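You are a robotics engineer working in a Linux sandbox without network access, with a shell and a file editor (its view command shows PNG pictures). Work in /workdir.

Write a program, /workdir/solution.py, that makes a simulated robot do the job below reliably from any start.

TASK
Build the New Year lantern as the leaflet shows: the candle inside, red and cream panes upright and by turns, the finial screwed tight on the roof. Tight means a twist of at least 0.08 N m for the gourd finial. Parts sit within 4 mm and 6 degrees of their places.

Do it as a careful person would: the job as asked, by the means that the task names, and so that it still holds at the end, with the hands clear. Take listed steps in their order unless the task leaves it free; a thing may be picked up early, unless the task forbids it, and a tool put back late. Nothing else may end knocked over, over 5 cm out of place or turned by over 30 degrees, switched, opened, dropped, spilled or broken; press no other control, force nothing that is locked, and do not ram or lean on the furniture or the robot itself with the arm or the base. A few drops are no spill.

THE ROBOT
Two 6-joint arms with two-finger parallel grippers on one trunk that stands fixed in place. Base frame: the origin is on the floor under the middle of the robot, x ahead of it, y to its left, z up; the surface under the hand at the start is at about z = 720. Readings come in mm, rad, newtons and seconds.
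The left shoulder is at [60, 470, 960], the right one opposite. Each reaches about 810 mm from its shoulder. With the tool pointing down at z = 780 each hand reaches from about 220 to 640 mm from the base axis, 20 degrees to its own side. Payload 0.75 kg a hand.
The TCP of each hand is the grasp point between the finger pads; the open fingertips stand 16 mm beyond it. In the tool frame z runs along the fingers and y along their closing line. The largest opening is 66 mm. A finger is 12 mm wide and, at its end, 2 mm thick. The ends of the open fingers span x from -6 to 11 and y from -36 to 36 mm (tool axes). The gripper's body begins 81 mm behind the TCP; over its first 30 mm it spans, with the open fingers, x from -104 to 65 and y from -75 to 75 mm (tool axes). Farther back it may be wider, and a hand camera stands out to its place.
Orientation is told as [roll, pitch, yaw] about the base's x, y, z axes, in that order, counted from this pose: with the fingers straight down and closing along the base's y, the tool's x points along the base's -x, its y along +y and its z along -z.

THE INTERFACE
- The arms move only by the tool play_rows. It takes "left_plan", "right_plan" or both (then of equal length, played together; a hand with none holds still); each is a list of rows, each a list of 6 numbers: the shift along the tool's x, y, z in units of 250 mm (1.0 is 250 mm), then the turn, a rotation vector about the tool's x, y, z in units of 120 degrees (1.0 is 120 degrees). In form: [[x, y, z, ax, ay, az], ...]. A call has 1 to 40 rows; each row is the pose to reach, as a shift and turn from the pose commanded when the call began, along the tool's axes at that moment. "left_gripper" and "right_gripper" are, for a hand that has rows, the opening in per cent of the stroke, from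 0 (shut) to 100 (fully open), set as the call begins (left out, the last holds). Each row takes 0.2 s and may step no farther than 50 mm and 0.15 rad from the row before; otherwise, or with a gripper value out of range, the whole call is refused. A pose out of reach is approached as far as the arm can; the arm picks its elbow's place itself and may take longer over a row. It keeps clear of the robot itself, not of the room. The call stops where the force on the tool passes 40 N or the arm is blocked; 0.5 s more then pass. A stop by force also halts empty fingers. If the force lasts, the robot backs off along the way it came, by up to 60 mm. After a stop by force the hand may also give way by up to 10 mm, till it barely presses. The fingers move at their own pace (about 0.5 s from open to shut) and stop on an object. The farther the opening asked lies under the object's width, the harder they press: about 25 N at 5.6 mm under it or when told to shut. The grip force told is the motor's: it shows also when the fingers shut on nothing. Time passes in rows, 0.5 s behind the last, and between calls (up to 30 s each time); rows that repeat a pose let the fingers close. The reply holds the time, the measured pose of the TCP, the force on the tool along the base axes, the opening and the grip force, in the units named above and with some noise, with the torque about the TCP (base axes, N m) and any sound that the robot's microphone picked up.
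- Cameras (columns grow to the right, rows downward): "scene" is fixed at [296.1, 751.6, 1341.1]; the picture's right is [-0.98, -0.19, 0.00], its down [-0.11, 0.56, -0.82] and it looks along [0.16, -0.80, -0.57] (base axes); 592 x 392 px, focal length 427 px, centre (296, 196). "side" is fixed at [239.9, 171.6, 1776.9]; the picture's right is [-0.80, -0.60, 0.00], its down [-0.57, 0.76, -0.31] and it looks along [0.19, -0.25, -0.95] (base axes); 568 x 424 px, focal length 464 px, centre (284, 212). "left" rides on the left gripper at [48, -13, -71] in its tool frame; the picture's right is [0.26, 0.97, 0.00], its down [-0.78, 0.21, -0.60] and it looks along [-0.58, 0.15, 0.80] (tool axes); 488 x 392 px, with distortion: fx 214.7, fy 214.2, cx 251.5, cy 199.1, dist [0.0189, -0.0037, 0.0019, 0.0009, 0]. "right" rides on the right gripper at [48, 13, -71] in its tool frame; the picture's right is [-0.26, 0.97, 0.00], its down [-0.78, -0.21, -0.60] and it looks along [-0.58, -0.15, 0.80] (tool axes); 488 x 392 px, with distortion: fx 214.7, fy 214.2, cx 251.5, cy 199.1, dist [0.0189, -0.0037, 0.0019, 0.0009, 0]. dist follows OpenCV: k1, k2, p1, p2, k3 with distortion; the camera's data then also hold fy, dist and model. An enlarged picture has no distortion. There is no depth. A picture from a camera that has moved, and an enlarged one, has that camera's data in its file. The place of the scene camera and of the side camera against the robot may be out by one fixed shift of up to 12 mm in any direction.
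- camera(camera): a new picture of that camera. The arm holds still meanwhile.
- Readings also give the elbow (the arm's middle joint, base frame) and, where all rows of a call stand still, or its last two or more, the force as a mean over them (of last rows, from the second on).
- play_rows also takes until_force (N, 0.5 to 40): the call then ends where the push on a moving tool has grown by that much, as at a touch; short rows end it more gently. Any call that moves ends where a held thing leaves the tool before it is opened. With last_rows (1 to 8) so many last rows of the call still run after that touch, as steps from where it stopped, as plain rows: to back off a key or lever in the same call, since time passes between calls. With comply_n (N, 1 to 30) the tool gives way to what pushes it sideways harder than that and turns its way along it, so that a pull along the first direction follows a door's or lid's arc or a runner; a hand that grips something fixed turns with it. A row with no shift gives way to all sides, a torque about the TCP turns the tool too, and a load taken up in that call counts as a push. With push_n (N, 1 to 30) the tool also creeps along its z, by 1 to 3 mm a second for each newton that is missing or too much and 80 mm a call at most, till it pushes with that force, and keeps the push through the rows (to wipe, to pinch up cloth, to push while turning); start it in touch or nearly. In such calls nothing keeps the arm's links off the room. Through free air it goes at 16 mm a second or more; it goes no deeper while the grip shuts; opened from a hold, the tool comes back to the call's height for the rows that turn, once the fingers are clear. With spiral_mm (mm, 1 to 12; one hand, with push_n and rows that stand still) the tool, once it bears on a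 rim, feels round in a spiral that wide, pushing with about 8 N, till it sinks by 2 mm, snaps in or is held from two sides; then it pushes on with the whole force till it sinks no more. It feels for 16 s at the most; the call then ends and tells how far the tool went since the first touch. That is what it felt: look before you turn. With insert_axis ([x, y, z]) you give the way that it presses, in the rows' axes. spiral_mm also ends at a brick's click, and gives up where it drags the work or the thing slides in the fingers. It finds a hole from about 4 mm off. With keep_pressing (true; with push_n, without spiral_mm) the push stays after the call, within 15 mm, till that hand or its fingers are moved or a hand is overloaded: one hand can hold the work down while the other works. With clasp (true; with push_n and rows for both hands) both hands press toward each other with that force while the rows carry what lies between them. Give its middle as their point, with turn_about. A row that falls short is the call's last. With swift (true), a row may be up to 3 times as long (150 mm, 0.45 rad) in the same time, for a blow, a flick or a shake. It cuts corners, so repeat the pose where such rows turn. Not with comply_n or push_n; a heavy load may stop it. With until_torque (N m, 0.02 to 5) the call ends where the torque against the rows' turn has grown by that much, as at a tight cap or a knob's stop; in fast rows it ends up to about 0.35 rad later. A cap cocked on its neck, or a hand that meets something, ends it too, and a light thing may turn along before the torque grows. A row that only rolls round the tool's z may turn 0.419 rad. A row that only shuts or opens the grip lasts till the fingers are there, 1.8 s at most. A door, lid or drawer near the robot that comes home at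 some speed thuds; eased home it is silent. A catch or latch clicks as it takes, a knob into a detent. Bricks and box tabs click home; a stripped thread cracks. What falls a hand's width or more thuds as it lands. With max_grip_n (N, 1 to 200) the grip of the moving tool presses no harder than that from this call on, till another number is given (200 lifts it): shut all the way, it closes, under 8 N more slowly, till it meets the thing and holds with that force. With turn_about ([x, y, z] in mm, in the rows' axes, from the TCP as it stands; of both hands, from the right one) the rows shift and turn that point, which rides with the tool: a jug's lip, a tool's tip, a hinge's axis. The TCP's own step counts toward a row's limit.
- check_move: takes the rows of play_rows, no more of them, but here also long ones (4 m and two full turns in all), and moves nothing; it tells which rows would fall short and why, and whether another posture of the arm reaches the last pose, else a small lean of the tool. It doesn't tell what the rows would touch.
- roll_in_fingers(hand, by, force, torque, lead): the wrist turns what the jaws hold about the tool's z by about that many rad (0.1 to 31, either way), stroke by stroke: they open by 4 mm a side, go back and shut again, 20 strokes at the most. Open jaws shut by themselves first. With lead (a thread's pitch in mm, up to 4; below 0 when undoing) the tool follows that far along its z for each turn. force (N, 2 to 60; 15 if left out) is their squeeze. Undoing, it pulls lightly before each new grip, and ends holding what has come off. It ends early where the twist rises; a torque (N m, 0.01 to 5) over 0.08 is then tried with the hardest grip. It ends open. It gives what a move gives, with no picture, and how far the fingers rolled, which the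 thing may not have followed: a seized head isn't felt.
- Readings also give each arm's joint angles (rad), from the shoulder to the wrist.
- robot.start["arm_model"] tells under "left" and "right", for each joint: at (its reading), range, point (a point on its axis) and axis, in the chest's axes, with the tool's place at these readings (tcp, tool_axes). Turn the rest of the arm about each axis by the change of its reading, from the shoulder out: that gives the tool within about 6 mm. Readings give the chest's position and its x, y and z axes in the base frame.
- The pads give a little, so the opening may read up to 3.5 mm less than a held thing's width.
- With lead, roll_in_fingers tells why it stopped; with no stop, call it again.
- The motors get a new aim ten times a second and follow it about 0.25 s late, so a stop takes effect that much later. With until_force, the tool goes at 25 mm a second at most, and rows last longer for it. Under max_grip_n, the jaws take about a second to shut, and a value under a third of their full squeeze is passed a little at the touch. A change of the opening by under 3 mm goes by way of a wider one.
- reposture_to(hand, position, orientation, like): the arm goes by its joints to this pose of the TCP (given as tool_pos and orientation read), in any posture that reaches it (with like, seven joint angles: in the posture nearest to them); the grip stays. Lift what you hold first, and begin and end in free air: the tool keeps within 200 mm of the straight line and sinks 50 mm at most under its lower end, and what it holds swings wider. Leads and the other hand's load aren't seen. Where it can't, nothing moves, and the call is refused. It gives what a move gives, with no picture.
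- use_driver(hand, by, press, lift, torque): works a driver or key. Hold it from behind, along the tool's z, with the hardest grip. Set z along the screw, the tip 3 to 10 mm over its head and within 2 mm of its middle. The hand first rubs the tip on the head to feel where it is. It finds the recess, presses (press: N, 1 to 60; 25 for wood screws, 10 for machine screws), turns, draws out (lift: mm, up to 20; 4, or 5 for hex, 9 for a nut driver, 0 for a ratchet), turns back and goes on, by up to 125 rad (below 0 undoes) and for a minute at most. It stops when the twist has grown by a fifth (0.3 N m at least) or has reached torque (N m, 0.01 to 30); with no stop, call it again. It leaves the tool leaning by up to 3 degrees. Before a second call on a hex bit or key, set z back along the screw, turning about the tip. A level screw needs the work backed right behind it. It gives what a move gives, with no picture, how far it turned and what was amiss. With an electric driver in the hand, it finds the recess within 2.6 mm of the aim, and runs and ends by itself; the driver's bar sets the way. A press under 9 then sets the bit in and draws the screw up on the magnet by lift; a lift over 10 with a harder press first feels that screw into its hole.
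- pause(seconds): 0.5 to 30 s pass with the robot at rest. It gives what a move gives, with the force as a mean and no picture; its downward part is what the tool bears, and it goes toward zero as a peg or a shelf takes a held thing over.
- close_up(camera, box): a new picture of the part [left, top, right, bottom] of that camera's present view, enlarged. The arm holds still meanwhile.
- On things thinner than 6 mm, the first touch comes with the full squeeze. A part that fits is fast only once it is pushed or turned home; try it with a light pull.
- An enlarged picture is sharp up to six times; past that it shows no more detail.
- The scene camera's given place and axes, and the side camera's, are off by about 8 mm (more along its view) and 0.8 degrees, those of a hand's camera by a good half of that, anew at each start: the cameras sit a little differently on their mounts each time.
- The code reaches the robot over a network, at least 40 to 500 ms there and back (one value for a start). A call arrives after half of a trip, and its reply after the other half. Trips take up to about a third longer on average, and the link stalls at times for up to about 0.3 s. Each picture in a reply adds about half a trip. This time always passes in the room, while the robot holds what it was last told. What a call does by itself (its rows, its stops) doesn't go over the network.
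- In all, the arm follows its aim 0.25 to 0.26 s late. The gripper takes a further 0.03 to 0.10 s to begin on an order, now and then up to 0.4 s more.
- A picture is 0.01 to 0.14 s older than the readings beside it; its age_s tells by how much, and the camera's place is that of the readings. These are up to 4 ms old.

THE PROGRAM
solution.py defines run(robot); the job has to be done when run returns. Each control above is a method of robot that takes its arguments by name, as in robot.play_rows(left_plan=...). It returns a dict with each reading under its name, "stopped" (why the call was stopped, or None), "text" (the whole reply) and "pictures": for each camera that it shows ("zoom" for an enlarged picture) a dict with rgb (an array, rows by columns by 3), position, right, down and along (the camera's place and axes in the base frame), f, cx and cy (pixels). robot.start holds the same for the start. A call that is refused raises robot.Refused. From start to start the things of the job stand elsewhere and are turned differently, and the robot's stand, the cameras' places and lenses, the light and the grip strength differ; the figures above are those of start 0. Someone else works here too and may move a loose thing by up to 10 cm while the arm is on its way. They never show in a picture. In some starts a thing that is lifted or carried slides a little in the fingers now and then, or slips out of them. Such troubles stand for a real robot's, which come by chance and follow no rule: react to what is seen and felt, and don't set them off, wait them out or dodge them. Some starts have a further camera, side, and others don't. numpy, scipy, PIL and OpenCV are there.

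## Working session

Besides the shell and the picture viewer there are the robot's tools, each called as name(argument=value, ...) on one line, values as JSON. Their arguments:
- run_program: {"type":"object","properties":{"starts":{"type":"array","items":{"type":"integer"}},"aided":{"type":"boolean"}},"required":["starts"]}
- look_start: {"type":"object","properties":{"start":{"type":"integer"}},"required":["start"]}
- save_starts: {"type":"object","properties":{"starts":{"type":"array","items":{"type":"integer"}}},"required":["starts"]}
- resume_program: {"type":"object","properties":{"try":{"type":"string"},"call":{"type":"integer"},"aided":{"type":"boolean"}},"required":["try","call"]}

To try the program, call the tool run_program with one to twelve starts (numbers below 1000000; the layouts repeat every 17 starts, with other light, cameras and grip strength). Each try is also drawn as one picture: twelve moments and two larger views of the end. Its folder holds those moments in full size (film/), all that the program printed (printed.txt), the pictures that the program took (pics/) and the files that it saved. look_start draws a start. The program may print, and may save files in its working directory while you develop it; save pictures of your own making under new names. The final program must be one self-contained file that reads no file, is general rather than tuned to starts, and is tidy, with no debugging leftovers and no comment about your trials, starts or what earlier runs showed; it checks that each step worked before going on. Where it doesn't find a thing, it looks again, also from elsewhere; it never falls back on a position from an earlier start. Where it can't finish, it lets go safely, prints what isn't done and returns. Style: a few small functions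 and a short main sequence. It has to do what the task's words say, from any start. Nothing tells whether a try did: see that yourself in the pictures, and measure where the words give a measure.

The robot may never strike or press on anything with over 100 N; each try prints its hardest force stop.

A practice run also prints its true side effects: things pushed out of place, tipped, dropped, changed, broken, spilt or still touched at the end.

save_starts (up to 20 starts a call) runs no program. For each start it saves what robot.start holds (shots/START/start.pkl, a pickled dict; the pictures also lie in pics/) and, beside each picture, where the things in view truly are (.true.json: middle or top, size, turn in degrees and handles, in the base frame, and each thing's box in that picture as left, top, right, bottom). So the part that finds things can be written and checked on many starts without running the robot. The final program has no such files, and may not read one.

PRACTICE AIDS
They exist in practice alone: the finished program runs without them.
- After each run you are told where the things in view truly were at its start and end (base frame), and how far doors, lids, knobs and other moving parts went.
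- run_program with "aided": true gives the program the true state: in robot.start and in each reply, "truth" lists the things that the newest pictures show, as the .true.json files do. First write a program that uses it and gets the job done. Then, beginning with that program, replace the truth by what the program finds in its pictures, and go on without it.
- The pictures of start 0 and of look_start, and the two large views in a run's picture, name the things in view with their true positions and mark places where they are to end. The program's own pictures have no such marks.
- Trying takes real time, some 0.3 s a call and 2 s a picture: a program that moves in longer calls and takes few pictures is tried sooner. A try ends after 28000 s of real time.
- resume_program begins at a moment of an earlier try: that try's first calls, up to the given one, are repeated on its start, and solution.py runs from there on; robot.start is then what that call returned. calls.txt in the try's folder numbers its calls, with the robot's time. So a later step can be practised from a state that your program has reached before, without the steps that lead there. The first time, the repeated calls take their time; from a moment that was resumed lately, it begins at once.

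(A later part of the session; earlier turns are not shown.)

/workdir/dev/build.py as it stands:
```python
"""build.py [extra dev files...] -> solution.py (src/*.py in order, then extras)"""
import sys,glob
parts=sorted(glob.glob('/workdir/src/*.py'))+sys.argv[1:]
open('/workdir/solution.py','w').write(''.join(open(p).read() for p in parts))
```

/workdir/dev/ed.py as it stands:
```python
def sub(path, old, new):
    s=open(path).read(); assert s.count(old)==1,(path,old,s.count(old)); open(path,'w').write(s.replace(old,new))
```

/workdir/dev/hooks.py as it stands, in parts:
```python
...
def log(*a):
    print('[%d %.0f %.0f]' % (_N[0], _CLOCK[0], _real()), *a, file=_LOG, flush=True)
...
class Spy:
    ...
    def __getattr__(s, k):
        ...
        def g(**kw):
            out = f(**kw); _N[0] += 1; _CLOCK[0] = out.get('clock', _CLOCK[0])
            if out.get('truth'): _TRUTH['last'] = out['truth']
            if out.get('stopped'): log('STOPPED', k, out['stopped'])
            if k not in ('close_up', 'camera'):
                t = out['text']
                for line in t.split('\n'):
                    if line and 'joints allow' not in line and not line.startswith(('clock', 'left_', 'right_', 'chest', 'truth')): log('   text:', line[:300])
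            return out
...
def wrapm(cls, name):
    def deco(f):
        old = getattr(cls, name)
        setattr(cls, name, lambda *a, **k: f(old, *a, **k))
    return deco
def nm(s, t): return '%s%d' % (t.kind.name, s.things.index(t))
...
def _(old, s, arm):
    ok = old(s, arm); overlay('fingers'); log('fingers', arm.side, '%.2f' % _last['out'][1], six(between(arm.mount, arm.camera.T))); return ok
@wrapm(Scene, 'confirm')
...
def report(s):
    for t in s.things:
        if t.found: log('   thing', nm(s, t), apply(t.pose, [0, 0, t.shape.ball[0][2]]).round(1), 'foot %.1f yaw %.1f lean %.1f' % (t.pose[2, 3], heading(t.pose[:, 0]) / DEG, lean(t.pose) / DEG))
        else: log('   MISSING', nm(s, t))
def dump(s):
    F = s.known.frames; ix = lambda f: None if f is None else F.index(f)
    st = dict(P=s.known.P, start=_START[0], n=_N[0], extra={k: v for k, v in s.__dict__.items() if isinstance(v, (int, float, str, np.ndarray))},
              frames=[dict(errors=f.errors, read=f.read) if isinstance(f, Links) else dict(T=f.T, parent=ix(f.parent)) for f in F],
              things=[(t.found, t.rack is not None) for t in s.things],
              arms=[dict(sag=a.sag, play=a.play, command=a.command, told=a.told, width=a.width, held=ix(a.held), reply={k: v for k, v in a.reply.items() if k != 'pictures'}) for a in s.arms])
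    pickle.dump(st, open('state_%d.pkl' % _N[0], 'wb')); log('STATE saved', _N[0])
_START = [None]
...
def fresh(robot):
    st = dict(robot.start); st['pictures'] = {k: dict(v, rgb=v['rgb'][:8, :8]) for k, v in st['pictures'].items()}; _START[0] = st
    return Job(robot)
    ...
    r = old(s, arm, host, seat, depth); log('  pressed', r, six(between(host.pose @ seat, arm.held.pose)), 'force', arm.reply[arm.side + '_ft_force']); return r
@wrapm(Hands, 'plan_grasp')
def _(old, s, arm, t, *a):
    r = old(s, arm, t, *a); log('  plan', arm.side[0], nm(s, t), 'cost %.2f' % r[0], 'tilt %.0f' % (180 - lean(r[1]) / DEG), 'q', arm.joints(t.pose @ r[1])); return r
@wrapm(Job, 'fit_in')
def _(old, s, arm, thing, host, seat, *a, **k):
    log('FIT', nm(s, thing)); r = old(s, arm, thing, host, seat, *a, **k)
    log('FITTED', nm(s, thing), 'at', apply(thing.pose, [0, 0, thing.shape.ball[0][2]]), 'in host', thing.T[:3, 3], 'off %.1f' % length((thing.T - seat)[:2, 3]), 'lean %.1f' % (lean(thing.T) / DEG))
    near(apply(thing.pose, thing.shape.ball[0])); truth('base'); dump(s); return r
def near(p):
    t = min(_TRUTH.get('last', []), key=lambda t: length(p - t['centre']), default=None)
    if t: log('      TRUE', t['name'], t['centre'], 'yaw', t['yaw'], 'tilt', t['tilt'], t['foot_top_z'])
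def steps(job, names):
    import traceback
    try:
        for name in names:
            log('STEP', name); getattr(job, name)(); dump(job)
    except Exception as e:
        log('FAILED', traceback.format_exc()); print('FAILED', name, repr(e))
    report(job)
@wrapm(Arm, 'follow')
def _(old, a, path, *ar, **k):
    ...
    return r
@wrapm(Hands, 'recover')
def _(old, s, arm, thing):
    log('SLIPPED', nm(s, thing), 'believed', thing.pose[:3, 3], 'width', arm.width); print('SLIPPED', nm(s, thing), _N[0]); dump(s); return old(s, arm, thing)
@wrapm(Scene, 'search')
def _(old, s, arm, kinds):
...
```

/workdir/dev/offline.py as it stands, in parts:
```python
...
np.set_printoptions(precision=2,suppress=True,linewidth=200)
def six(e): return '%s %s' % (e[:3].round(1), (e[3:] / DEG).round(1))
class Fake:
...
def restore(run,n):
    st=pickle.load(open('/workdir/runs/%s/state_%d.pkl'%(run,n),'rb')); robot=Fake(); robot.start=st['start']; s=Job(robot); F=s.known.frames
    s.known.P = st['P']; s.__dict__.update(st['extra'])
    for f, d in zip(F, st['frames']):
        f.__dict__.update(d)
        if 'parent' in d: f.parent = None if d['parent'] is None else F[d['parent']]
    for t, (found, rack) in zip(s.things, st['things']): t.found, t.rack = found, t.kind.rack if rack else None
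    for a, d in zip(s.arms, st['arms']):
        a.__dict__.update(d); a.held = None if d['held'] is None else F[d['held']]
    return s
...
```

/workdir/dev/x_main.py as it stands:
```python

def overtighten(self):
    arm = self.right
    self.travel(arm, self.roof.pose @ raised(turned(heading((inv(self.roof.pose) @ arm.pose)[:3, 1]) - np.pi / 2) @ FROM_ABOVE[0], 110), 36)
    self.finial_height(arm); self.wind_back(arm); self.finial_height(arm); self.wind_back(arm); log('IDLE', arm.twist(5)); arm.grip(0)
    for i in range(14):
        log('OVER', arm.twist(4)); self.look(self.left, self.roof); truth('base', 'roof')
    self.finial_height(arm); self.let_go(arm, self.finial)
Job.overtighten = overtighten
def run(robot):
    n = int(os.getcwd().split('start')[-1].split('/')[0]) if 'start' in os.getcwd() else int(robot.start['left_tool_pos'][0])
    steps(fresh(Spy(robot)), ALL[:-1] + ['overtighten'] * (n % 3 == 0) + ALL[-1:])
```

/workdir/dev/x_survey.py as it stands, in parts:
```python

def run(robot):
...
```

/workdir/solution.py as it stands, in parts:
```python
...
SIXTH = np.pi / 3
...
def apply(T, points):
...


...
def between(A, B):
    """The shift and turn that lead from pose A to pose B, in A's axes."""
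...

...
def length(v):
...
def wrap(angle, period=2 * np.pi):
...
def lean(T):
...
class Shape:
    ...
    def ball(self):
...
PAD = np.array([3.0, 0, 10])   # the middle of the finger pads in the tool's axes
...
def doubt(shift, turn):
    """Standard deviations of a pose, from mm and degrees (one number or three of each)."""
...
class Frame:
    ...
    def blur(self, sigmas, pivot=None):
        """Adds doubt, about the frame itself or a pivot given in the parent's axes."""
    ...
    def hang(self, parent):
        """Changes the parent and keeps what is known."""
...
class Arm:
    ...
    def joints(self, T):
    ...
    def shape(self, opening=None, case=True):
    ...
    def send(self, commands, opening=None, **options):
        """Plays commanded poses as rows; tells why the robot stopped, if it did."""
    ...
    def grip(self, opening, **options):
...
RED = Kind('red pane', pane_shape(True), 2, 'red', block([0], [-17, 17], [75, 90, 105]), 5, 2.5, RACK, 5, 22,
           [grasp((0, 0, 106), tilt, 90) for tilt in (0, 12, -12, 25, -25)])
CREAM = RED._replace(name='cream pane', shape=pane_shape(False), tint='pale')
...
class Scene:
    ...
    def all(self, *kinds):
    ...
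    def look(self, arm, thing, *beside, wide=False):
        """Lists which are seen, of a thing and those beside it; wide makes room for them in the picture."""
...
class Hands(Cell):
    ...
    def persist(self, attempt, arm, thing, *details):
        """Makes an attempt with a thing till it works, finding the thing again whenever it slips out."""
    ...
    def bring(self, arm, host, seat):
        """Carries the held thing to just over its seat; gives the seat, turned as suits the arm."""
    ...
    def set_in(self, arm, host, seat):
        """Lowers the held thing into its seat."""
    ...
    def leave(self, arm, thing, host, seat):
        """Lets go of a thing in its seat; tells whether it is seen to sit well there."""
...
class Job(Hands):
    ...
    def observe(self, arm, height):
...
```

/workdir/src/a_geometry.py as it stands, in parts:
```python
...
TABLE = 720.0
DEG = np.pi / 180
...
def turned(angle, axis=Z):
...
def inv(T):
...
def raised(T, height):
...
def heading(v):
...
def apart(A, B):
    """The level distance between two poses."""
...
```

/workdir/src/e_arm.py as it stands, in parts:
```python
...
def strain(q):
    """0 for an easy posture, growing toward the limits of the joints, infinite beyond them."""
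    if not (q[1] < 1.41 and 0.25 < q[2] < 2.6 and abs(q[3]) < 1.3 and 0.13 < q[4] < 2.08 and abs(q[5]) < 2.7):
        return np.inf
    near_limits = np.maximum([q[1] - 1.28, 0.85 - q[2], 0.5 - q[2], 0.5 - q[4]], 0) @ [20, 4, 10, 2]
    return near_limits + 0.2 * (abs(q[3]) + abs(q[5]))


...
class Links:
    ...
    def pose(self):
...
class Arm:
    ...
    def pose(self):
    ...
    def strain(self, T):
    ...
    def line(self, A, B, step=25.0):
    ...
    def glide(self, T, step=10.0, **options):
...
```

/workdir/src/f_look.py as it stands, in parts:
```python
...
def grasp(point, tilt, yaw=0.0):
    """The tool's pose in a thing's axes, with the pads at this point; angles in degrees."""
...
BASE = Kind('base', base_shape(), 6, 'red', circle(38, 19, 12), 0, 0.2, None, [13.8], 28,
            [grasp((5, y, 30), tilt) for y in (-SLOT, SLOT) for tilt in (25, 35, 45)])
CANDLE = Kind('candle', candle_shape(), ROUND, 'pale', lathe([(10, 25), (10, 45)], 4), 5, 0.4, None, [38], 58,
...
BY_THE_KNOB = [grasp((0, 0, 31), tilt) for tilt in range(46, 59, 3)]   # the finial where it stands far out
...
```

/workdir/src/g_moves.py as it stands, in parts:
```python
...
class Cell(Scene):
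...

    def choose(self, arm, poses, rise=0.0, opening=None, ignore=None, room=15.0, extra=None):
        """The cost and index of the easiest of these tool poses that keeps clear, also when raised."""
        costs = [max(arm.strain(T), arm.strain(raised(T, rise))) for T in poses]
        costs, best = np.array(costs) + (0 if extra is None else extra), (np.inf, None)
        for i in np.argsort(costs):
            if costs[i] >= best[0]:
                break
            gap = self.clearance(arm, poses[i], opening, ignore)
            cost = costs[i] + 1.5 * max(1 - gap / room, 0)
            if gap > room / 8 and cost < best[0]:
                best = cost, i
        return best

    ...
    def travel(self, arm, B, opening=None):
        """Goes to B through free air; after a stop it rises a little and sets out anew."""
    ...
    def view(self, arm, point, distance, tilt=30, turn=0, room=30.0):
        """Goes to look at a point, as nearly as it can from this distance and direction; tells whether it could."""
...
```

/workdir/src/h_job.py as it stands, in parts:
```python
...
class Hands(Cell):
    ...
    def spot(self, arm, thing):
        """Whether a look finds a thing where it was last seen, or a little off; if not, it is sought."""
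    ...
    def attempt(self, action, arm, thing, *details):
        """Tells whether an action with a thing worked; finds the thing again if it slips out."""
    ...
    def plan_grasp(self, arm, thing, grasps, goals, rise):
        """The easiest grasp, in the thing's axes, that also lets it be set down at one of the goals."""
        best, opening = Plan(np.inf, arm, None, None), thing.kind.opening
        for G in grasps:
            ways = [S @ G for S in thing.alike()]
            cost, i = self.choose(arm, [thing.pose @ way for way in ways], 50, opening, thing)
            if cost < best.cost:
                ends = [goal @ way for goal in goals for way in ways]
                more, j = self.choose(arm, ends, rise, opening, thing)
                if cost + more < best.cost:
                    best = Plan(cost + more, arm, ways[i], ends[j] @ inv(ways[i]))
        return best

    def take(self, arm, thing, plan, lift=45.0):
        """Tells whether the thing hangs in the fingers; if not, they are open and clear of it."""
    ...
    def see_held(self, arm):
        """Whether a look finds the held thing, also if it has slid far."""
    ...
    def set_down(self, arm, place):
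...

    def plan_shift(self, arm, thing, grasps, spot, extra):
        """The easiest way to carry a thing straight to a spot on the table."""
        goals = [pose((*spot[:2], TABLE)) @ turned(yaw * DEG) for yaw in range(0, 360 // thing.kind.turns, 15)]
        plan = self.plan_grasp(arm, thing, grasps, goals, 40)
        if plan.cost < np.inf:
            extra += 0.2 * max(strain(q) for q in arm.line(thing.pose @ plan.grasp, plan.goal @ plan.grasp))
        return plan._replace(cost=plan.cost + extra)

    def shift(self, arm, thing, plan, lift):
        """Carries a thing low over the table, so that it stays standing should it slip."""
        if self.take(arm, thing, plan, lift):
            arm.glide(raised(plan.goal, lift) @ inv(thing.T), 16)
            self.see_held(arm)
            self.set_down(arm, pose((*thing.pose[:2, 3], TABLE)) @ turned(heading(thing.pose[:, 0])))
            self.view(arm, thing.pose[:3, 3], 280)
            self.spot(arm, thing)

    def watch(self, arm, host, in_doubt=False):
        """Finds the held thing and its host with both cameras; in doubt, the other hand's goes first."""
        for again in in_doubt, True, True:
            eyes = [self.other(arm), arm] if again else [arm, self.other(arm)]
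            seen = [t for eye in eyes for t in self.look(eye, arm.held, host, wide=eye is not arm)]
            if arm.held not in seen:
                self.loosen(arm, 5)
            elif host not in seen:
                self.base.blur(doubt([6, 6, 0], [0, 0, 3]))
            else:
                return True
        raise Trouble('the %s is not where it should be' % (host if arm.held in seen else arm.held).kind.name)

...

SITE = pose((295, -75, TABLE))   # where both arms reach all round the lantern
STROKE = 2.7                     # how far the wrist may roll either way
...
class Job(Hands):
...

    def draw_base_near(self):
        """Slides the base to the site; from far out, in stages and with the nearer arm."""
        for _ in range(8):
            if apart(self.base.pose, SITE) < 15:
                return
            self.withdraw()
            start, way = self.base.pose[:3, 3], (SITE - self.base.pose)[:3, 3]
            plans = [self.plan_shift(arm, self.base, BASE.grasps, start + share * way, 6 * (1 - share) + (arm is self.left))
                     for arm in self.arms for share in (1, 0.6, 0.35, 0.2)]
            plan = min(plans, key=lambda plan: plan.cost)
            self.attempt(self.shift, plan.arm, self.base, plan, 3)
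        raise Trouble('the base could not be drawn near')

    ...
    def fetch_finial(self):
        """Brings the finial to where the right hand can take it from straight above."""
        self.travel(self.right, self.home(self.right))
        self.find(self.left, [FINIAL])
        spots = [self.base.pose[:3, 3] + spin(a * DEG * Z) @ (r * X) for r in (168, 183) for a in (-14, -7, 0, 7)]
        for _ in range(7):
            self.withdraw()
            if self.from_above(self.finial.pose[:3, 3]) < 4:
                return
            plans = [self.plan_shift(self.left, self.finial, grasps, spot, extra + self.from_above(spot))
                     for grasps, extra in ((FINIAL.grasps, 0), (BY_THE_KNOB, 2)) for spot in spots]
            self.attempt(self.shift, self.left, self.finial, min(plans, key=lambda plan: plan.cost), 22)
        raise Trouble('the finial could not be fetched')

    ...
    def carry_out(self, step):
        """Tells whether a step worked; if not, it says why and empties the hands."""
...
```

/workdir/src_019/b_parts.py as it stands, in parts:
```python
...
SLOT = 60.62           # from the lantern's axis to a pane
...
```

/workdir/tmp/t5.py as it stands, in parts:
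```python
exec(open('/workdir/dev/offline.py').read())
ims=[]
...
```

```bash
cd /workdir && python3 - <<'E'
exec(open('dev/ed.py').read())
p='src/h_job.py'
s=open(p).read()
a=s.index('    def plan_shift('); b=s.index('    def watch(')
s=s[:a]+'''    def plan_shift(self, arm, thing, grasps, spot, extra):
        """The easiest way to stand a thing at another spot on the table."""
        goals = [pose((*spot[:2], TABLE)) @ turned(yaw * DEG) for yaw in range(0, 360 // thing.kind.turns, 15)]
        plan = self.plan_grasp(arm, thing, grasps, goals, 40)
        return plan._replace(cost=plan.cost + extra)

    def stand(self, arm, thing):
        """Sets the held thing down where it hangs, and sees that it stands there."""
        self.see_held(arm)
        self.set_down(arm, pose((*thing.pose[:2, 3], TABLE)) @ turned(heading(thing.pose[:, 0])))
        self.view(arm, thing.pose[:3, 3], 280)
        self.spot(arm, thing)

    def slide(self, arm, thing, plan):
        """Moves a thing in a straight line, just over the table."""
        if self.take(arm, thing, plan, 3):
            arm.glide(raised(plan.goal, 3) @ inv(thing.T), 16)
            self.stand(arm, thing)

    def carry(self, arm, thing, plan):
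        if self.take(arm, thing, plan, 90):
            self.travel(arm, raised(plan.goal, 40) @ inv(thing.T))
            self.stand(arm, thing)

'''+s[b:]
open(p,'w').write(s)
sub(p,'''            plan = min(plans, key=lambda plan: plan.cost)
            self.attempt(self.shift, plan.arm, self.base, plan, 3)
''','''            plan = min(plans, key=lambda plan: plan.cost + 0.2 * self.strain_on_way(plan))
            self.attempt(self.slide, plan.arm, self.base, plan)
''')
sub(p,'''    def draw_base_near(self):''','''    def strain_on_way(self, plan):
        if plan.cost == np.inf:
            return np.inf
        return max(strain(q) for q in plan.arm.line(self.base.pose @ plan.grasp, plan.goal @ plan.grasp))

    def draw_base_near(self):''')
sub(p,"self.attempt(self.shift, self.left, self.finial, min(plans, key=lambda plan: plan.cost), 22)","self.attempt(self.carry, self.left, self.finial, min(plans, key=lambda plan: plan.cost))")
sub(p,"SITE = pose((295, -75, TABLE)) ","SITE = pose((290, -72, TABLE)) ")
sub(p,"(BY_THE_KNOB, 2))","(BY_THE_KNOB, 2.5))")
E
(python3 dev/t_plan.py 0 1 2 3 4 5 6 7 8 > tmp/a.txt 2>&1 &  python3 dev/t_plan.py 9 10 11 12 13 14 15 16 > tmp/b.txt 2>&1; wait); cat tmp/a.txt tmp/b.txt | grep -v "right finial" | cut -c1-200
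```

```text
   grasp right base [535. -50.] -> [290. -72.] cost 0.45 tilt 25 z 30 q [ 0.64  1.16  0.91 -0.08  0.65  0.18] [ 0.83  0.84  1.56  0.65  0.49 -1.28] gap 25 25
   grasp left finial [666. 113.] -> [458. -72.] cost 2.90 tilt 49 z 11 q [-0.53  1.31  0.84  0.06  0.14 -0.07] [-0.83  1.26  0.96 -1.25  0.37  1.56] gap 25 14
0 ok rows 3151 cpu 10 {'base': 0.4, 'candle': 1.1, 'post': 0.9, 'red pane': 0.8, 'cream pane': 1.6, 'crown': 0.6, 'roof': 0.1, 'finial': 2.9}
   grasp left base [535.  50.] -> [290. -72.] cost 1.06 tilt 25 z 30 q [-0.64  1.16  0.91  0.08  0.65 -0.18] [-1.07  1.02  1.18  0.02  0.5  -0.04] gap 25 25
   grasp left finial [680. 270.] -> [458. -72.] cost 1.91 tilt 49 z 11 q [-0.47  1.25  0.98  1.24  0.56 -1.72] [-0.83  1.26  0.96 -1.26  0.37  1.56] gap 25 18
1 ok rows 3118 cpu 11 {'base': 1.1, 'candle': 0.6, 'post': 1.1, 'red pane': 0.9, 'cream pane': 0.9, 'crown': 0.7, 'roof': 0.2, 'finial': 1.9}
   grasp right base [535.   0.] -> [290. -72.] cost 0.75 tilt 35 z 30 q [ 0.73  1.19  0.9  -0.26  0.46  0.4 ] [ 0.8   1.07  1.16  0.73  1.04 -1.98] gap 25 25
   grasp left finial [680. 220.] -> [458. -72.] cost 2.01 tilt 44 z 11 q [-0.28  1.26  0.91 -0.92  0.44  1.26] [-0.84  1.27  0.89 -0.89  0.41  1.2 ] gap 25 11
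2 ok rows 3119 cpu 11 {'base': 0.8, 'candle': 0.8, 'post': 0.9, 'red pane': 1.4, 'cream pane': 0.8, 'crown': 0.8, 'roof': 0.0, 'finial': 2.0}
   grasp right base [535. -50.] -> [290. -72.] cost 0.45 tilt 25 z 30 q [ 0.64  1.16  0.91 -0.08  0.65  0.18] [ 0.83  0.84  1.56  0.65  0.49 -1.28] gap 25 25
   grasp left finial [680. 170.] -> [458. -72.] cost 2.09 tilt 44 z 11 q [-0.43  1.28  0.86 -0.27  0.24  0.33] [-0.84  1.27  0.89 -0.89  0.41  1.2 ] gap 25 11
3 ok rows 3139 cpu 11 {'base': 0.4, 'candle': 1.2, 'post': 0.9, 'red pane': 0.8, 'cream pane': 1.7, 'crown': 0.6, 'roof': 0.1, 'finial': 2.1}
   grasp left base [535.  50.] -> [290. -72.] cost 1.06 tilt 25 z 30 q [-0.64  1.16  0.91  0.08  0.65 -0.18] [-1.07  1.03  1.18  0.02  0.5  -0.04] gap 25 25
   grasp left finial [680. 270.] -> [458. -72.] cost 1.90 tilt 49 z 11 q [-0.47  1.25  0.98  1.24  0.57 -1.72] [-0.83  1.26  0.96 -1.25  0.38  1.56] gap 25 18
4 ok rows 3111 cpu 11 {'base': 1.1, 'candle': 0.6, 'post': 1.1, 'red pane': 0.9, 'cream pane': 0.9, 'crown': 0.7, 'roof': 0.0, 'finial': 1.9}
   grasp right base [334.  12.] -> [290. -72.] cost 0.65 tilt 25 z 30 q [ 0.88  1.05  1.13  0.4   0.63 -0.87] [ 0.83  0.84  1.56  0.65  0.49 -1.28] gap 25 25
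   grasp left finial [758. 292.] -> [458. -72.] cost 4.70 tilt 49 z 11 q [-0.25  1.38  0.69 -0.06  0.22  0.06] [-0.83  1.26  0.96 -1.25  0.37  1.56] gap 25 14
5 ok rows 3146 cpu 10 {'base': 0.7, 'candle': 0.8, 'post': 0.9, 'red pane': 0.8, 'cream pane': 1.8, 'crown': 0.7, 'roof': 0.1, 'finial': 4.7}
   grasp right base [535. -50.] -> [290. -72.] cost 0.45 tilt 25 z 30 q [ 0.64  1.16  0.91 -0.08  0.65  0.18] [ 0.83  0.84  1.56  0.65  0.49 -1.28] gap 25 25
   grasp left finial [670.  63.] -> [458. -72.] cost 7.60 tilt 55 z 31 q [-0.61  1.38  0.69  0.55  0.13 -0.59] [-0.75  1.3   0.86 -1.3   0.67  1.78] gap 25 25
6 ok rows 3193 cpu 10 {'base': 0.4, 'candle': 1.1, 'post': 0.9, 'red pane': 0.8, 'cream pane': 1.6, 'crown': 0.8, 'roof': 0.1, 'finial': 7.6}
   grasp right base [339.   9.] -> [290. -72.] cost 0.64 tilt 25 z 30 q [ 0.87  1.04  1.14  0.4   0.62 -0.84] [ 0.83  0.84  1.56  0.65  0.49 -1.28] gap 25 25
   grasp left finial [680. 220.] -> [458. -72.] cost 2.02 tilt 44 z 11 q [-0.28  1.26  0.91 -0.92  0.44  1.26] [-0.84  1.27  0.89 -0.89  0.41  1.2 ] gap 25 11
7 ok rows 3144 cpu 10 {'base': 0.6, 'candle': 0.8, 'post': 0.9, 'red pane': 0.8, 'cream pane': 1.8, 'crown': 0.8, 'roof': 0.1, 'finial': 2.0}
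   grasp left base [535.  50.] -> [290. -72.] cost 1.06 tilt 25 z 30 q [-0.64  1.16  0.91  0.08  0.65 -0.18] [-1.07  1.02  1.18  0.02  0.5  -0.04] gap 25 25
   grasp left finial [680. 270.] -> [458. -72.] cost 1.91 tilt 49 z 11 q [-0.47  1.25  0.98  1.24  0.57 -1.72] [-0.83  1.26  0.96 -1.25  0.37  1.56] gap 25 18
8 ok rows 3115 cpu 10 {'base': 1.1, 'candle': 0.6, 'post': 1.1, 'red pane': 0.9, 'cream pane': 0.9, 'crown': 0.7, 'roof': 0.1, 'finial': 1.9}
   grasp right base [350.   5.] -> [290. -72.] cost 0.69 tilt 25 z 30 q [ 1.19  1.03  1.16 -0.37  0.59  0.76] [ 1.23  1.03  1.16 -0.53  0.98  1.8 ] gap 22 24
   grasp left finial [680. 220.] -> [458. -72.] cost 2.01 tilt 44 z 11 q [-0.28  1.26  0.91 -0.92  0.44  1.26] [-0.84  1.27  0.89 -0.89  0.41  1.2 ] gap 25 11
9 ok rows 3144 cpu 11 {'base': 0.7, 'candle': 0.8, 'post': 1.1, 'red pane': 1.3, 'cream pane': 0.8, 'crown': 0.6, 'roof': 0.2, 'finial': 2.0}
   grasp left base [535.  50.] -> [290. -72.] cost 1.06 tilt 25 z 30 q [-0.64  1.16  0.91  0.08  0.65 -0.18] [-1.07  1.02  1.18  0.02  0.5  -0.04] gap 25 25
   grasp left finial [680. 270.] -> [458. -72.] cost 1.91 tilt 49 z 11 q [-0.47  1.25  0.98  1.24  0.57 -1.72] [-0.83  1.26  0.96 -1.25  0.38  1.56] gap 25 18
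10 ok rows 3117 cpu 11 {'base': 1.1, 'candle': 0.6, 'post': 1.1, 'red pane': 0.9, 'cream pane': 0.9, 'crown': 0.7, 'roof': 0.1, 'finial': 1.9}
   grasp right base [535. -50.] -> [290. -72.] cost 0.45 tilt 25 z 30 q [ 0.64  1.16  0.91 -0.08  0.65  0.18] [ 0.83  0.84  1.56  0.65  0.49 -1.28] gap 25 25
   grasp left finial [680. 170.] -> [458. -72.] cost 2.08 tilt 44 z 11 q [-0.43  1.28  0.86 -0.27  0.24  0.33] [-0.84  1.27  0.9  -0.9   0.41  1.2 ] gap 25 11
11 ok rows 3141 cpu 11 {'base': 0.4, 'candle': 1.1, 'post': 0.9, 'red pane': 0.8, 'cream pane': 1.7, 'crown': 0.6, 'roof': 0.1, 'finial': 2.1}
   grasp right base [535. -50.] -> [290. -72.] cost 0.45 tilt 25 z 30 q [ 0.64  1.16  0.91 -0.08  0.65  0.18] [ 0.83  0.84  1.56  0.65  0.49 -1.28] gap 25 25
   grasp left finial [680. 170.] -> [458. -72.] cost 2.08 tilt 44 z 11 q [-0.43  1.28  0.86 -0.27  0.24  0.33] [-0.84  1.27  0.89 -0.89  0.41  1.2 ] gap 25 11
12 ok rows 3140 cpu 10 {'base': 0.4, 'candle': 1.1, 'post': 0.9, 'red pane': 0.8, 'cream pane': 1.6, 'crown': 0.6, 'roof': 0.1, 'finial': 2.1}
   grasp right base [535.   0.] -> [290. -72.] cost 0.75 tilt 35 z 30 q [ 0.72  1.19  0.9  -0.26  0.46  0.4 ] [ 0.8   1.07  1.17  0.73  1.04 -1.98] gap 25 25
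   grasp left finial [675.  80.] -> [458. -72.] cost 7.05 tilt 52 z 31 q [-0.58  1.36  0.69  0.23  0.19 -0.26] [-0.76  1.3   0.83 -1.18  0.67  1.66] gap 25 25
13 ok rows 3125 cpu 10 {'base': 0.8, 'candle': 0.8, 'post': 0.9, 'red pane': 1.4, 'cream pane': 0.8, 'crown': 0.8, 'roof': 0.1, 'finial': 7.1}
   grasp right base [348. -32.] -> [290. -72.] cost 0.77 tilt 25 z 30 q [ 0.8   1.1   1.03  0.51  0.86 -1.36] [ 0.83  0.84  1.56  0.65  0.49 -1.28] gap 25 25
   grasp left finial [680. 170.] -> [458. -72.] cost 2.08 tilt 44 z 11 q [-0.43  1.28  0.86 -0.27  0.24  0.33] [-0.84  1.27  0.89 -0.89  0.41  1.2 ] gap 25 11
14 ok rows 3125 cpu 11 {'base': 0.8, 'candle': 1.1, 'post': 0.9, 'red pane': 0.8, 'cream pane': 1.6, 'crown': 0.8, 'roof': 0.1, 'finial': 2.1}
   grasp right base [535. -50.] -> [290. -72.] cost 0.45 tilt 25 z 30 q [ 0.64  1.16  0.91 -0.08  0.65  0.18] [ 0.83  0.84  1.56  0.65  0.49 -1.28] gap 25 25
   grasp left finial [680. 170.] -> [458. -72.] cost 2.09 tilt 44 z 11 q [-0.43  1.28  0.86 -0.27  0.24  0.33] [-0.84  1.27  0.89 -0.89  0.41  1.2 ] gap 25 11
15 ok rows 3155 cpu 10 {'base': 0.4, 'candle': 1.2, 'post': 0.9, 'red pane': 0.8, 'cream pane': 1.7, 'crown': 0.7, 'roof': 0.1, 'finial': 2.1}
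   grasp right base [343. -11.] -> [290. -72.] cost 0.75 tilt 25 z 30 q [ 0.83  1.12  0.98  0.49  0.84 -1.26] [ 0.83  0.84  1.56  0.65  0.49 -1.28] gap 25 20
   grasp left finial [680. 270.] -> [458. -72.] cost 1.95 tilt 44 z 11 q [-0.46  1.25  0.93  1.    0.57 -1.48] [-0.84  1.27  0.89 -0.89  0.41  1.2 ] gap 25 11
16 ok rows 3125 cpu 10 {'base': 0.7, 'candle': 0.6, 'post': 0.9, 'red pane': 1.7, 'cream pane': 0.7, 'crown': 0.8, 'roof': 0.2, 'finial': 1.9}
```

```bash
cd /workdir && python3 - <<'E'
exec(open('dev/ed.py').read())
p='src/h_job.py'
sub(p,'''            cost, i = self.choose(arm, [thing.pose @ way for way in ways], 50, opening, thing)
''','''            camera_low = max(TABLE + 60 - (thing.pose @ G @ arm.camera.T)[2, 3], 0) / 15
            cost, i = self.choose(arm, [thing.pose @ way for way in ways], 50, opening, thing, extra=camera_low)
''')
sub(p,"(BY_THE_KNOB, 2.5))","(BY_THE_KNOB, 2))")
sub('src/e_arm.py','0.5 - q[2], 0.5 - q[4]], 0) @ [20, 4, 10, 2]','0.5 - q[2], 0.5 - q[4], 0.25 - q[4]], 0) @ [20, 4, 10, 2, 8]')
sub('src/g_moves.py','room=15.0, extra=None)','room=15.0, extra=0.0)')
sub('src/g_moves.py','np.array(costs) + (0 if extra is None else extra)','np.array(costs) + extra')
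E
(python3 dev/t_plan.py 0 1 2 3 5 > tmp/a.txt 2>&1 &  python3 dev/t_plan.py 6 13 14 16 > tmp/b.txt 2>&1; wait); cat tmp/a.txt tmp/b.txt | grep "left finial\|LIMIT\|TROU" | cut -c1-200
for b in 628,62 635,0 600,-120 560,140 440,130 240,0 250,90 330,-110; do python3 dev/t_plan.py base=$b "steps=['get_ready','draw_base_near']" 4 | cut -c1-200; done
```

```text
   grasp left finial [666. 113.] -> [458. -72.] cost 4.68 tilt 46 z 31 q [-0.53  1.28  0.81  0.03  0.26 -0.04] [-0.78  1.3   0.76 -0.94  0.69  1.43] gap 25 25
   grasp left finial [680. 270.] -> [457. -52.] cost 2.44 tilt 30 z 11 q [-0.32  1.22  0.86  0.06  0.54 -0.1 ] [-0.9   1.25  0.82 -0.14  0.56  0.25] gap 25 7
   grasp left finial [680. 220.] -> [458. -72.] cost 3.24 tilt 38 z 11 q [-0.41  1.24  0.9   0.26  0.36 -0.36] [-0.85  1.29  0.79 -0.57  0.52  0.88] gap 25 7
   grasp left finial [680. 170.] -> [458. -72.] cost 3.49 tilt 44 z 11 q [-0.43  1.28  0.86 -0.27  0.24  0.33] [-0.84  1.27  0.89 -0.89  0.41  1.2 ] gap 25 11
   grasp left finial [758. 292.] -> [473. -72.] cost 6.39 tilt 49 z 31 q [-0.25  1.34  0.71 -0.05  0.24  0.06] [-0.81  1.25  0.91 -1.11  0.42  1.42] gap 25 19
   grasp left finial [670.  63.] -> [473. -72.] cost 8.12 tilt 49 z 31 q [-0.61  1.4   0.57  0.2   0.32 -0.24] [-0.81  1.25  0.91 -1.11  0.42  1.42] gap 25 19
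   grasp left finial [675.  80.] -> [473. -72.] cost 7.38 tilt 49 z 31 q [-0.58  1.37  0.63  0.14  0.28 -0.17] [-0.81  1.25  0.91 -1.11  0.42  1.42] gap 25 19
   grasp left finial [680. 170.] -> [458. -72.] cost 3.45 tilt 44 z 11 q [-0.43  1.28  0.86 -0.27  0.24  0.33] [-0.84  1.27  0.89 -0.89  0.41  1.2 ] gap 25 11
   grasp left finial [680. 270.] -> [457. -52.] cost 2.65 tilt 30 z 11 q [-0.32  1.23  0.86  0.06  0.54 -0.1 ] [-0.9   1.25  0.82 -0.14  0.56  0.25] gap 25 4
   grasp left base [628.  62.] -> [290. -72.] cost 2.50 tilt 45 z 30 q [-0.54  1.28  0.8   0.04  0.27 -0.05] [-0.91  1.2   0.97 -1.03  0.72  1.64] gap 25 25
4 ok rows 444 cpu 1 {'base': 2.5}
4 TROUBLE draw_base_near the base is out of reach
   grasp right base [ 600. -120.] -> [290. -72.] cost 0.79 tilt 25 z 30 q [ 0.47  1.23  0.76  0.03  0.72 -0.07] [ 0.83  0.84  1.56  0.65  0.49 -1.28] gap 25 20
4 ok rows 440 cpu 1 {'base': 0.8}
   grasp left base [560. 140.] -> [290. -72.] cost 1.03 tilt 25 z 30 q [-0.48  1.07  1.09 -0.04  0.55  0.08] [-1.07  1.03  1.18  0.02  0.5  -0.04] gap 17 25
4 ok rows 437 cpu 1 {'base': 1.0}
   grasp left base [440. 130.] -> [290. -72.] cost 1.39 tilt 25 z 30 q [-0.53  1.05  1.13 -0.53  0.8   1.38] [-1.07  1.03  1.18  0.02  0.5  -0.04] gap 25 25
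4 ok rows 414 cpu 1 {'base': 1.4}
   grasp right base [240.   0.] -> [290. -72.] cost 0.72 tilt 25 z 30 q [ 1.02  0.9   1.43  0.5   0.48 -0.96] [ 0.83  0.84  1.56  0.65  0.49 -1.28] gap 25 20
4 ok rows 414 cpu 1 {'base': 0.7}
   grasp right base [250.  90.] -> [290. -72.] cost 0.59 tilt 25 z 30 q [ 1.09  1.14  0.94  0.31  0.7  -0.68] [ 0.83  0.84  1.56  0.65  0.49 -1.28] gap 25 20
4 ok rows 430 cpu 1 {'base': 0.6}
   grasp right base [ 330. -110.] -> [290. -72.] cost 0.90 tilt 25 z 30 q [ 0.79  1.09  1.04  0.46  1.17 -2.05] [ 0.83  0.84  1.56  0.65  0.49 -1.28] gap 22 20
4 ok rows 434 cpu 1 {'base': 0.9}
```

```bash
cd /workdir && python3 - <<'E'
exec(open('dev/ed.py').read())
sub('src/f_look.py',"[grasp((5, y, 30), tilt) for y in (-SLOT, SLOT) for tilt in (25, 35, 45)]","[grasp((x, y, 30), tilt) for y in (-SLOT, SLOT) for x, tilt in ((5, 25), (5, 35), (0, 43), (-7, 48))]")
E
for b in 635,0 625,0 635,30 630,-30 ; do for n in 4 5 9; do python3 dev/t_plan.py base=$b "steps=['get_ready','draw_base_near']" $n | grep -v " ok "| cut -c1-200; done; done; sed -n 1,40p dev/x_survey.py >/dev/null
```

```text
   grasp right base [635.   0.] -> [290. -72.] cost 5.31 tilt 48 z 30 q [ 0.63  1.39  0.6  -0.24  0.33  0.3 ] [ 0.75  1.26  0.87  0.8   1.4  -2.18] gap 10 18
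   grasp right base [635.   0.] -> [290. -72.] cost 4.51 tilt 48 z 30 q [ 0.66  1.37  0.64 -0.53  0.35  0.66] [ 0.75  1.26  0.88  0.8   1.4  -2.18] gap 25 25
   grasp left base [635.   0.] -> [428. -43.] cost 7.72 tilt 48 z 30 q [-0.68  1.37  0.65  0.67  0.4  -0.86] [-1.19  1.22  0.95  0.97  1.1  -1.99] gap 25 25
   grasp right base [428. -43.] -> [290. -72.] cost 0.66 tilt 25 z 30 q [ 0.69  1.09  1.05  0.4   0.68 -0.89] [ 0.83  0.84  1.56  0.65  0.49 -1.28] gap 25 25
   grasp right base [625.   0.] -> [290. -72.] cost 4.25 tilt 48 z 30 q [ 0.64  1.35  0.68 -0.3   0.29  0.37] [ 0.75  1.26  0.87  0.8   1.4  -2.18] gap 11 18
   grasp left base [625.   0.] -> [290. -72.] cost 5.46 tilt 48 z 30 q [-0.61  1.38  0.63 -0.06  0.3   0.07] [-0.88  1.18  1.05 -1.16  0.72  1.79] gap 22 25
   grasp right base [625.   0.] -> [290. -72.] cost 5.18 tilt 48 z 30 q [ 0.8   1.4   0.58 -0.23  0.33  0.28] [ 0.71  1.17  1.07  0.51  1.59 -2.61] gap 25 17
   grasp left base [635.  30.] -> [428. -31.] cost 6.28 tilt 48 z 30 q [-0.58  1.31  0.77  0.19  0.23 -0.23] [-0.67  1.27  0.85 -1.06  0.73  1.63] gap 25 25
   grasp right base [428. -31.] -> [290. -72.] cost 0.69 tilt 25 z 30 q [ 1.03  1.09  1.05 -0.35  0.65  0.75] [ 1.23  1.03  1.16 -0.53  0.98  1.8 ] gap 25 24
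   grasp left base [635.  30.] -> [290. -72.] cost 4.52 tilt 48 z 30 q [-0.55  1.34  0.71 -0.22  0.26  0.26] [-0.88  1.18  1.05 -1.16  0.72  1.79] gap 21 25
   grasp left base [635.  30.] -> [514.  -6.] cost 7.16 tilt 48 z 30 q [-0.64  1.29  0.81  0.78  0.31 -0.95] [-1.02  1.24  0.92  1.02  0.99 -1.88] gap 25 25
   grasp right base [514.  -6.] -> [290. -72.] cost 0.60 tilt 25 z 30 q [ 0.78  1.17  0.87 -0.32  0.74  0.71] [ 0.83  0.84  1.56  0.65  0.49 -1.28] gap 25 25
   grasp right base [630. -30.] -> [290. -72.] cost 3.24 tilt 43 z 30 q [ 0.59  1.35  0.63 -0.11  0.41  0.14] [ 0.78  1.21  0.93  0.75  1.32 -2.15] gap 22 25
   grasp right base [630. -30.] -> [426. -55.] cost 4.55 tilt 48 z 30 q [ 0.62  1.28  0.84 -0.65  0.25  0.77] [ 1.16  1.21  0.99 -0.78  1.4   2.27] gap 19 25
   grasp right base [426. -55.] -> [290. -72.] cost 0.67 tilt 25 z 30 q [ 0.67  1.06  1.1   0.42  0.66 -0.93] [ 0.83  0.84  1.56  0.65  0.49 -1.28] gap 25 25
   grasp right base [630. -30.] -> [290. -72.] cost 3.11 tilt 48 z 30 q [ 0.75  1.32  0.76 -0.18  0.24  0.21] [ 0.71  1.17  1.07  0.51  1.59 -2.61] gap 25 17
```

```bash
cd /workdir && python3 - <<'E'
exec(open('dev/ed.py').read())
p='dev/hooks.py'
sub(p,"            if out.get('truth'): _TRUTH['last'] = out['truth']\n","""            if out.get('truth'):
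                _TRUTH['last'] = out['truth']
                with open('truth.pkl', 'ab') as f: pickle.dump((_N[0], _CLOCK[0], out['truth']), f)
""")
sub(p,"def six(e):","def wrap(a, period=2 * np.pi): return (a + period / 2) % period - period / 2\ndef six(e):")
sub(p,"six(between(arm.mount, arm.camera.T))","arm.camera.T[:3, 3]")
sub(p,"things=[(t.found, t.rack is not None) for t in s.things],","things=[(t.found, t.rack is not None) for t in s.things], more=[dict(origin=t.origin, seat=t.seat, tries=t.tries, done=t.done) for t in s.things],")
sub(p,"    for a, d in zip(s.arms, st['arms']):","    for t, d in zip(s.things, st.get('more', ())): t.__dict__.update(d)\n    for a, d in zip(s.arms, st['arms']):")
sub(p,"""@wrapm(Hands, 'plan_grasp')
def _(old, s, arm, t, *a):
    r = old(s, arm, t, *a); log('  plan', arm.side[0], nm(s, t), 'cost %.2f' % r[0], 'tilt %.0f' % (180 - lean(r[1]) / DEG), 'q', arm.joints(t.pose @ r[1])); return r
""","""@wrapm(Hands, 'take')
def _(old, s, arm, t, plan, *a):
    log('TAKE', nm(s, t), 'at', t.pose[:3, 3], 'cost %.2f' % plan.cost)
    if plan.cost < np.inf: log('  plan', arm.side[0], 'tilt %.0f z %.0f' % (180 - lean(plan.grasp) / DEG, apply(plan.grasp, PAD)[2]), 'q', arm.joints(t.pose @ plan.grasp), 'goal', plan.goal[:3, 3], arm.joints(plan.goal @ plan.grasp))
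    return old(s, arm, t, plan, *a)
""")
sub(p,"""    log('FIT', nm(s, thing)); r = old(s, arm, thing, host, seat, *a, **k)
    log('FITTED', nm(s, thing),""","""    if thing.done: return True
    log('FIT', nm(s, thing)); r = old(s, arm, thing, host, seat, *a, **k)
    log('FITTED', r, nm(s, thing),""")
s=open(p).read(); a=s.index('def steps('); b=s.index("@wrapm(Arm, 'follow')")
s=s[:a]+'''@wrapm(Job, 'carry_out')
def _(old, s, step):
    import traceback
    def logged():
        try: step()
        except Exception: log('FAILED', traceback.format_exc()); dump(s); raise
    logged.__name__ = step.__name__
    log('STEP', step.__name__); r = old(s, logged); dump(s); audit(s, step.__name__)
    if not r or step.__name__ in ('get_ready', 'withdraw'): report(s)
    return r
def audit(s, tag):
    if not _TRUTH: return
    s.robot.camera(camera='scene'); tt = _TRUTH['last']; b = [t for t in tt if 'base' in t['name']]
    if b and tag not in ('get_ready', 'draw_base_near'):
        c = np.array(b[0]['centre'][:2]); log('AUDIT', tag, 'base', b[0]['centre'], b[0]['yaw'], [(t['name'].replace('lantern ', ''), round(length(t['centre'][:2] - c), 1), t['centre'][2], t['tilt']) for t in tt if length(t['centre'][:2] - c) < 80 and t is not b[0]])
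def steps(job, names):
    for name in names:
        if not job.carry_out(getattr(job, name)): break
'''+s[b:]
a=s.index("@wrapm(Hands, 'recover')"); b=s.index("@wrapm(Scene, 'search')")
s=s[:a]+'''@wrapm(Hands, 'attempt')
def _(old, s, action, arm, thing, *a):
    def act(*a):
        try: return action(*a)
        except Slipped as e:
            log('SLIPPED', e, nm(s, thing), 'believed', thing.pose[:3, 3], 'width', arm.width); print('SLIPPED', nm(s, thing), _N[0]); dump(s); raise
    return old(s, act, arm, thing, *a)
@wrapm(Hands, 'find_again')
def _(old, s, arm, thing):
    log('FIND AGAIN', nm(s, thing), thing.pose[:3, 3]); print('FIND AGAIN', nm(s, thing), _N[0]); old(s, arm, thing); log('FOUND AGAIN', thing.pose[:3, 3])
'''+s[b:]
open(p,'w').write(s)
sub('dev/offline.py',"    for a, d in zip(s.arms, st['arms']):","    for t, d in zip(s.things, st.get('more', ())): t.__dict__.update(d)\n    for a, d in zip(s.arms, st['arms']):")
open('dev/x_main.py','w').write('''
_run, _Job = run, Job
def run(robot):
    spy = Spy(robot); st = dict(robot.start); st['pictures'] = {k: dict(v, rgb=v['rgb'][:8, :8]) for k, v in st['pictures'].items()}; _START[0] = st
    _run(spy)
''')
E
cat > dev/x_pane.py <<'E'

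def place_pane(self, arm, thing, seat, mode):
    host = self.base
    if not self.take(arm, thing, self.plan_grasp(arm, thing, thing.kind.grasps, [host.pose @ seat], 60)):
        return False
    place = self.bring(arm, host, seat)
    self.set_in(arm, host, place)
    out = np.sign(place[:2, 0] @ place[:2, 3])
    if mode == 1:
        arm.held = None; thing.hang(None); arm.grip(8); arm.send([arm.command] * 5); arm.held = thing
    if mode == 2:
        target = place @ pose((0.8 * out, 0, -1)) @ turned(0.5 * DEG * out, Y)
        arm.glide(host.pose @ target @ inv(thing.T), free=False)
    if mode == 3:
        for w in 3, 6, 9, 12:
            arm.held = None; arm.grip(w)
        arm.held = thing
    log('MODE', mode, nm(self, thing), 'out', out)
    self.leave(arm, thing, host, place); thing.done = True
    log('PANE', mode, nm(self, thing), state(thing)); near(apply(thing.pose, thing.shape.ball[0]))
    return True
def state(thing):
    out = np.sign(thing.seat[:2, 0] @ thing.seat[:2, 3]); e = between(thing.seat, thing.T)
    return 'foot %.1f z %.1f lean %.1f middle %.1f' % (e[0] * out, e[2], e[4] / DEG * out, out * apply(inv(thing.seat) @ thing.T, 62 * Z)[0])
def survey(self, tag):
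    panes = [t for t in self.all(RED, CREAM) if t.done]
    for t in panes: t.blur(doubt([0.5, 0.3, 0.2], [0.3, 2, 0.5]))
    for arm in self.arms:
        self.view(arm, self.base.pose[:3, 3] + 70 * Z, 330, 25)
    for arm in self.arms:
        self.look(arm, panes[0], self.base, *panes[1:], wide=True)
    log('SURVEY', tag, [(nm(self, t), state(t)) for t in panes]); audit(self, tag)
def panes(self):
    self.observe(self.left, 70); n = int(abs(self.robot.start['left_tool_pos'][0]) * 10)
    seats = [turned((k + 0.5) * SIXTH) @ pose((SLOT, 0, 20)) for k in range(6)]
    for i, seat in enumerate(sorted(seats, key=lambda seat: -apart(self.base.pose @ seat, self.right.shoulder))):
        thing = min((t for t in self.all(RED, CREAM) if not t.done), key=lambda t: 2 * t.pose[0, 3] + abs(t.pose[1, 3]))
        self.persist(lambda arm, thing: place_pane(self, arm, thing, seat, (n + i) % 4), self.right, thing)
    survey(self, 'a')
    for tag in 'bc':
        for _ in range(5): self.robot.pause(seconds=30)
        survey(self, tag)
Job.panes = panes
def run(robot):
    steps(fresh(Spy(robot)), ['get_ready', 'draw_base_near', 'panes', 'fetch_finial'])
E
python3 dev/build.py dev/hooks.py dev/x_pane.py && mkdir -p tmp/t && cd tmp/t && python3 -c "exec(open('/workdir/solution.py').read()); print('ok')"
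```

```text
ok
```

```bash
cd /workdir && python3 - <<'E'
exec(open('dev/ed.py').read())
sub('dev/x_pane.py','''        for w in 3, 6, 9, 12:
            arm.held = None; arm.grip(w)
        arm.held = thing
''','''        arm.held = None; thing.hang(None); arm.grip(0, max_grip_n=1); arm.send([arm.command] * 5); arm.grip(7.5, max_grip_n=200); arm.send([arm.command] * 5); arm.held = thing
''')
E
python3 dev/build.py dev/hooks.py dev/x_pane.py
```

```text
(no output)
```

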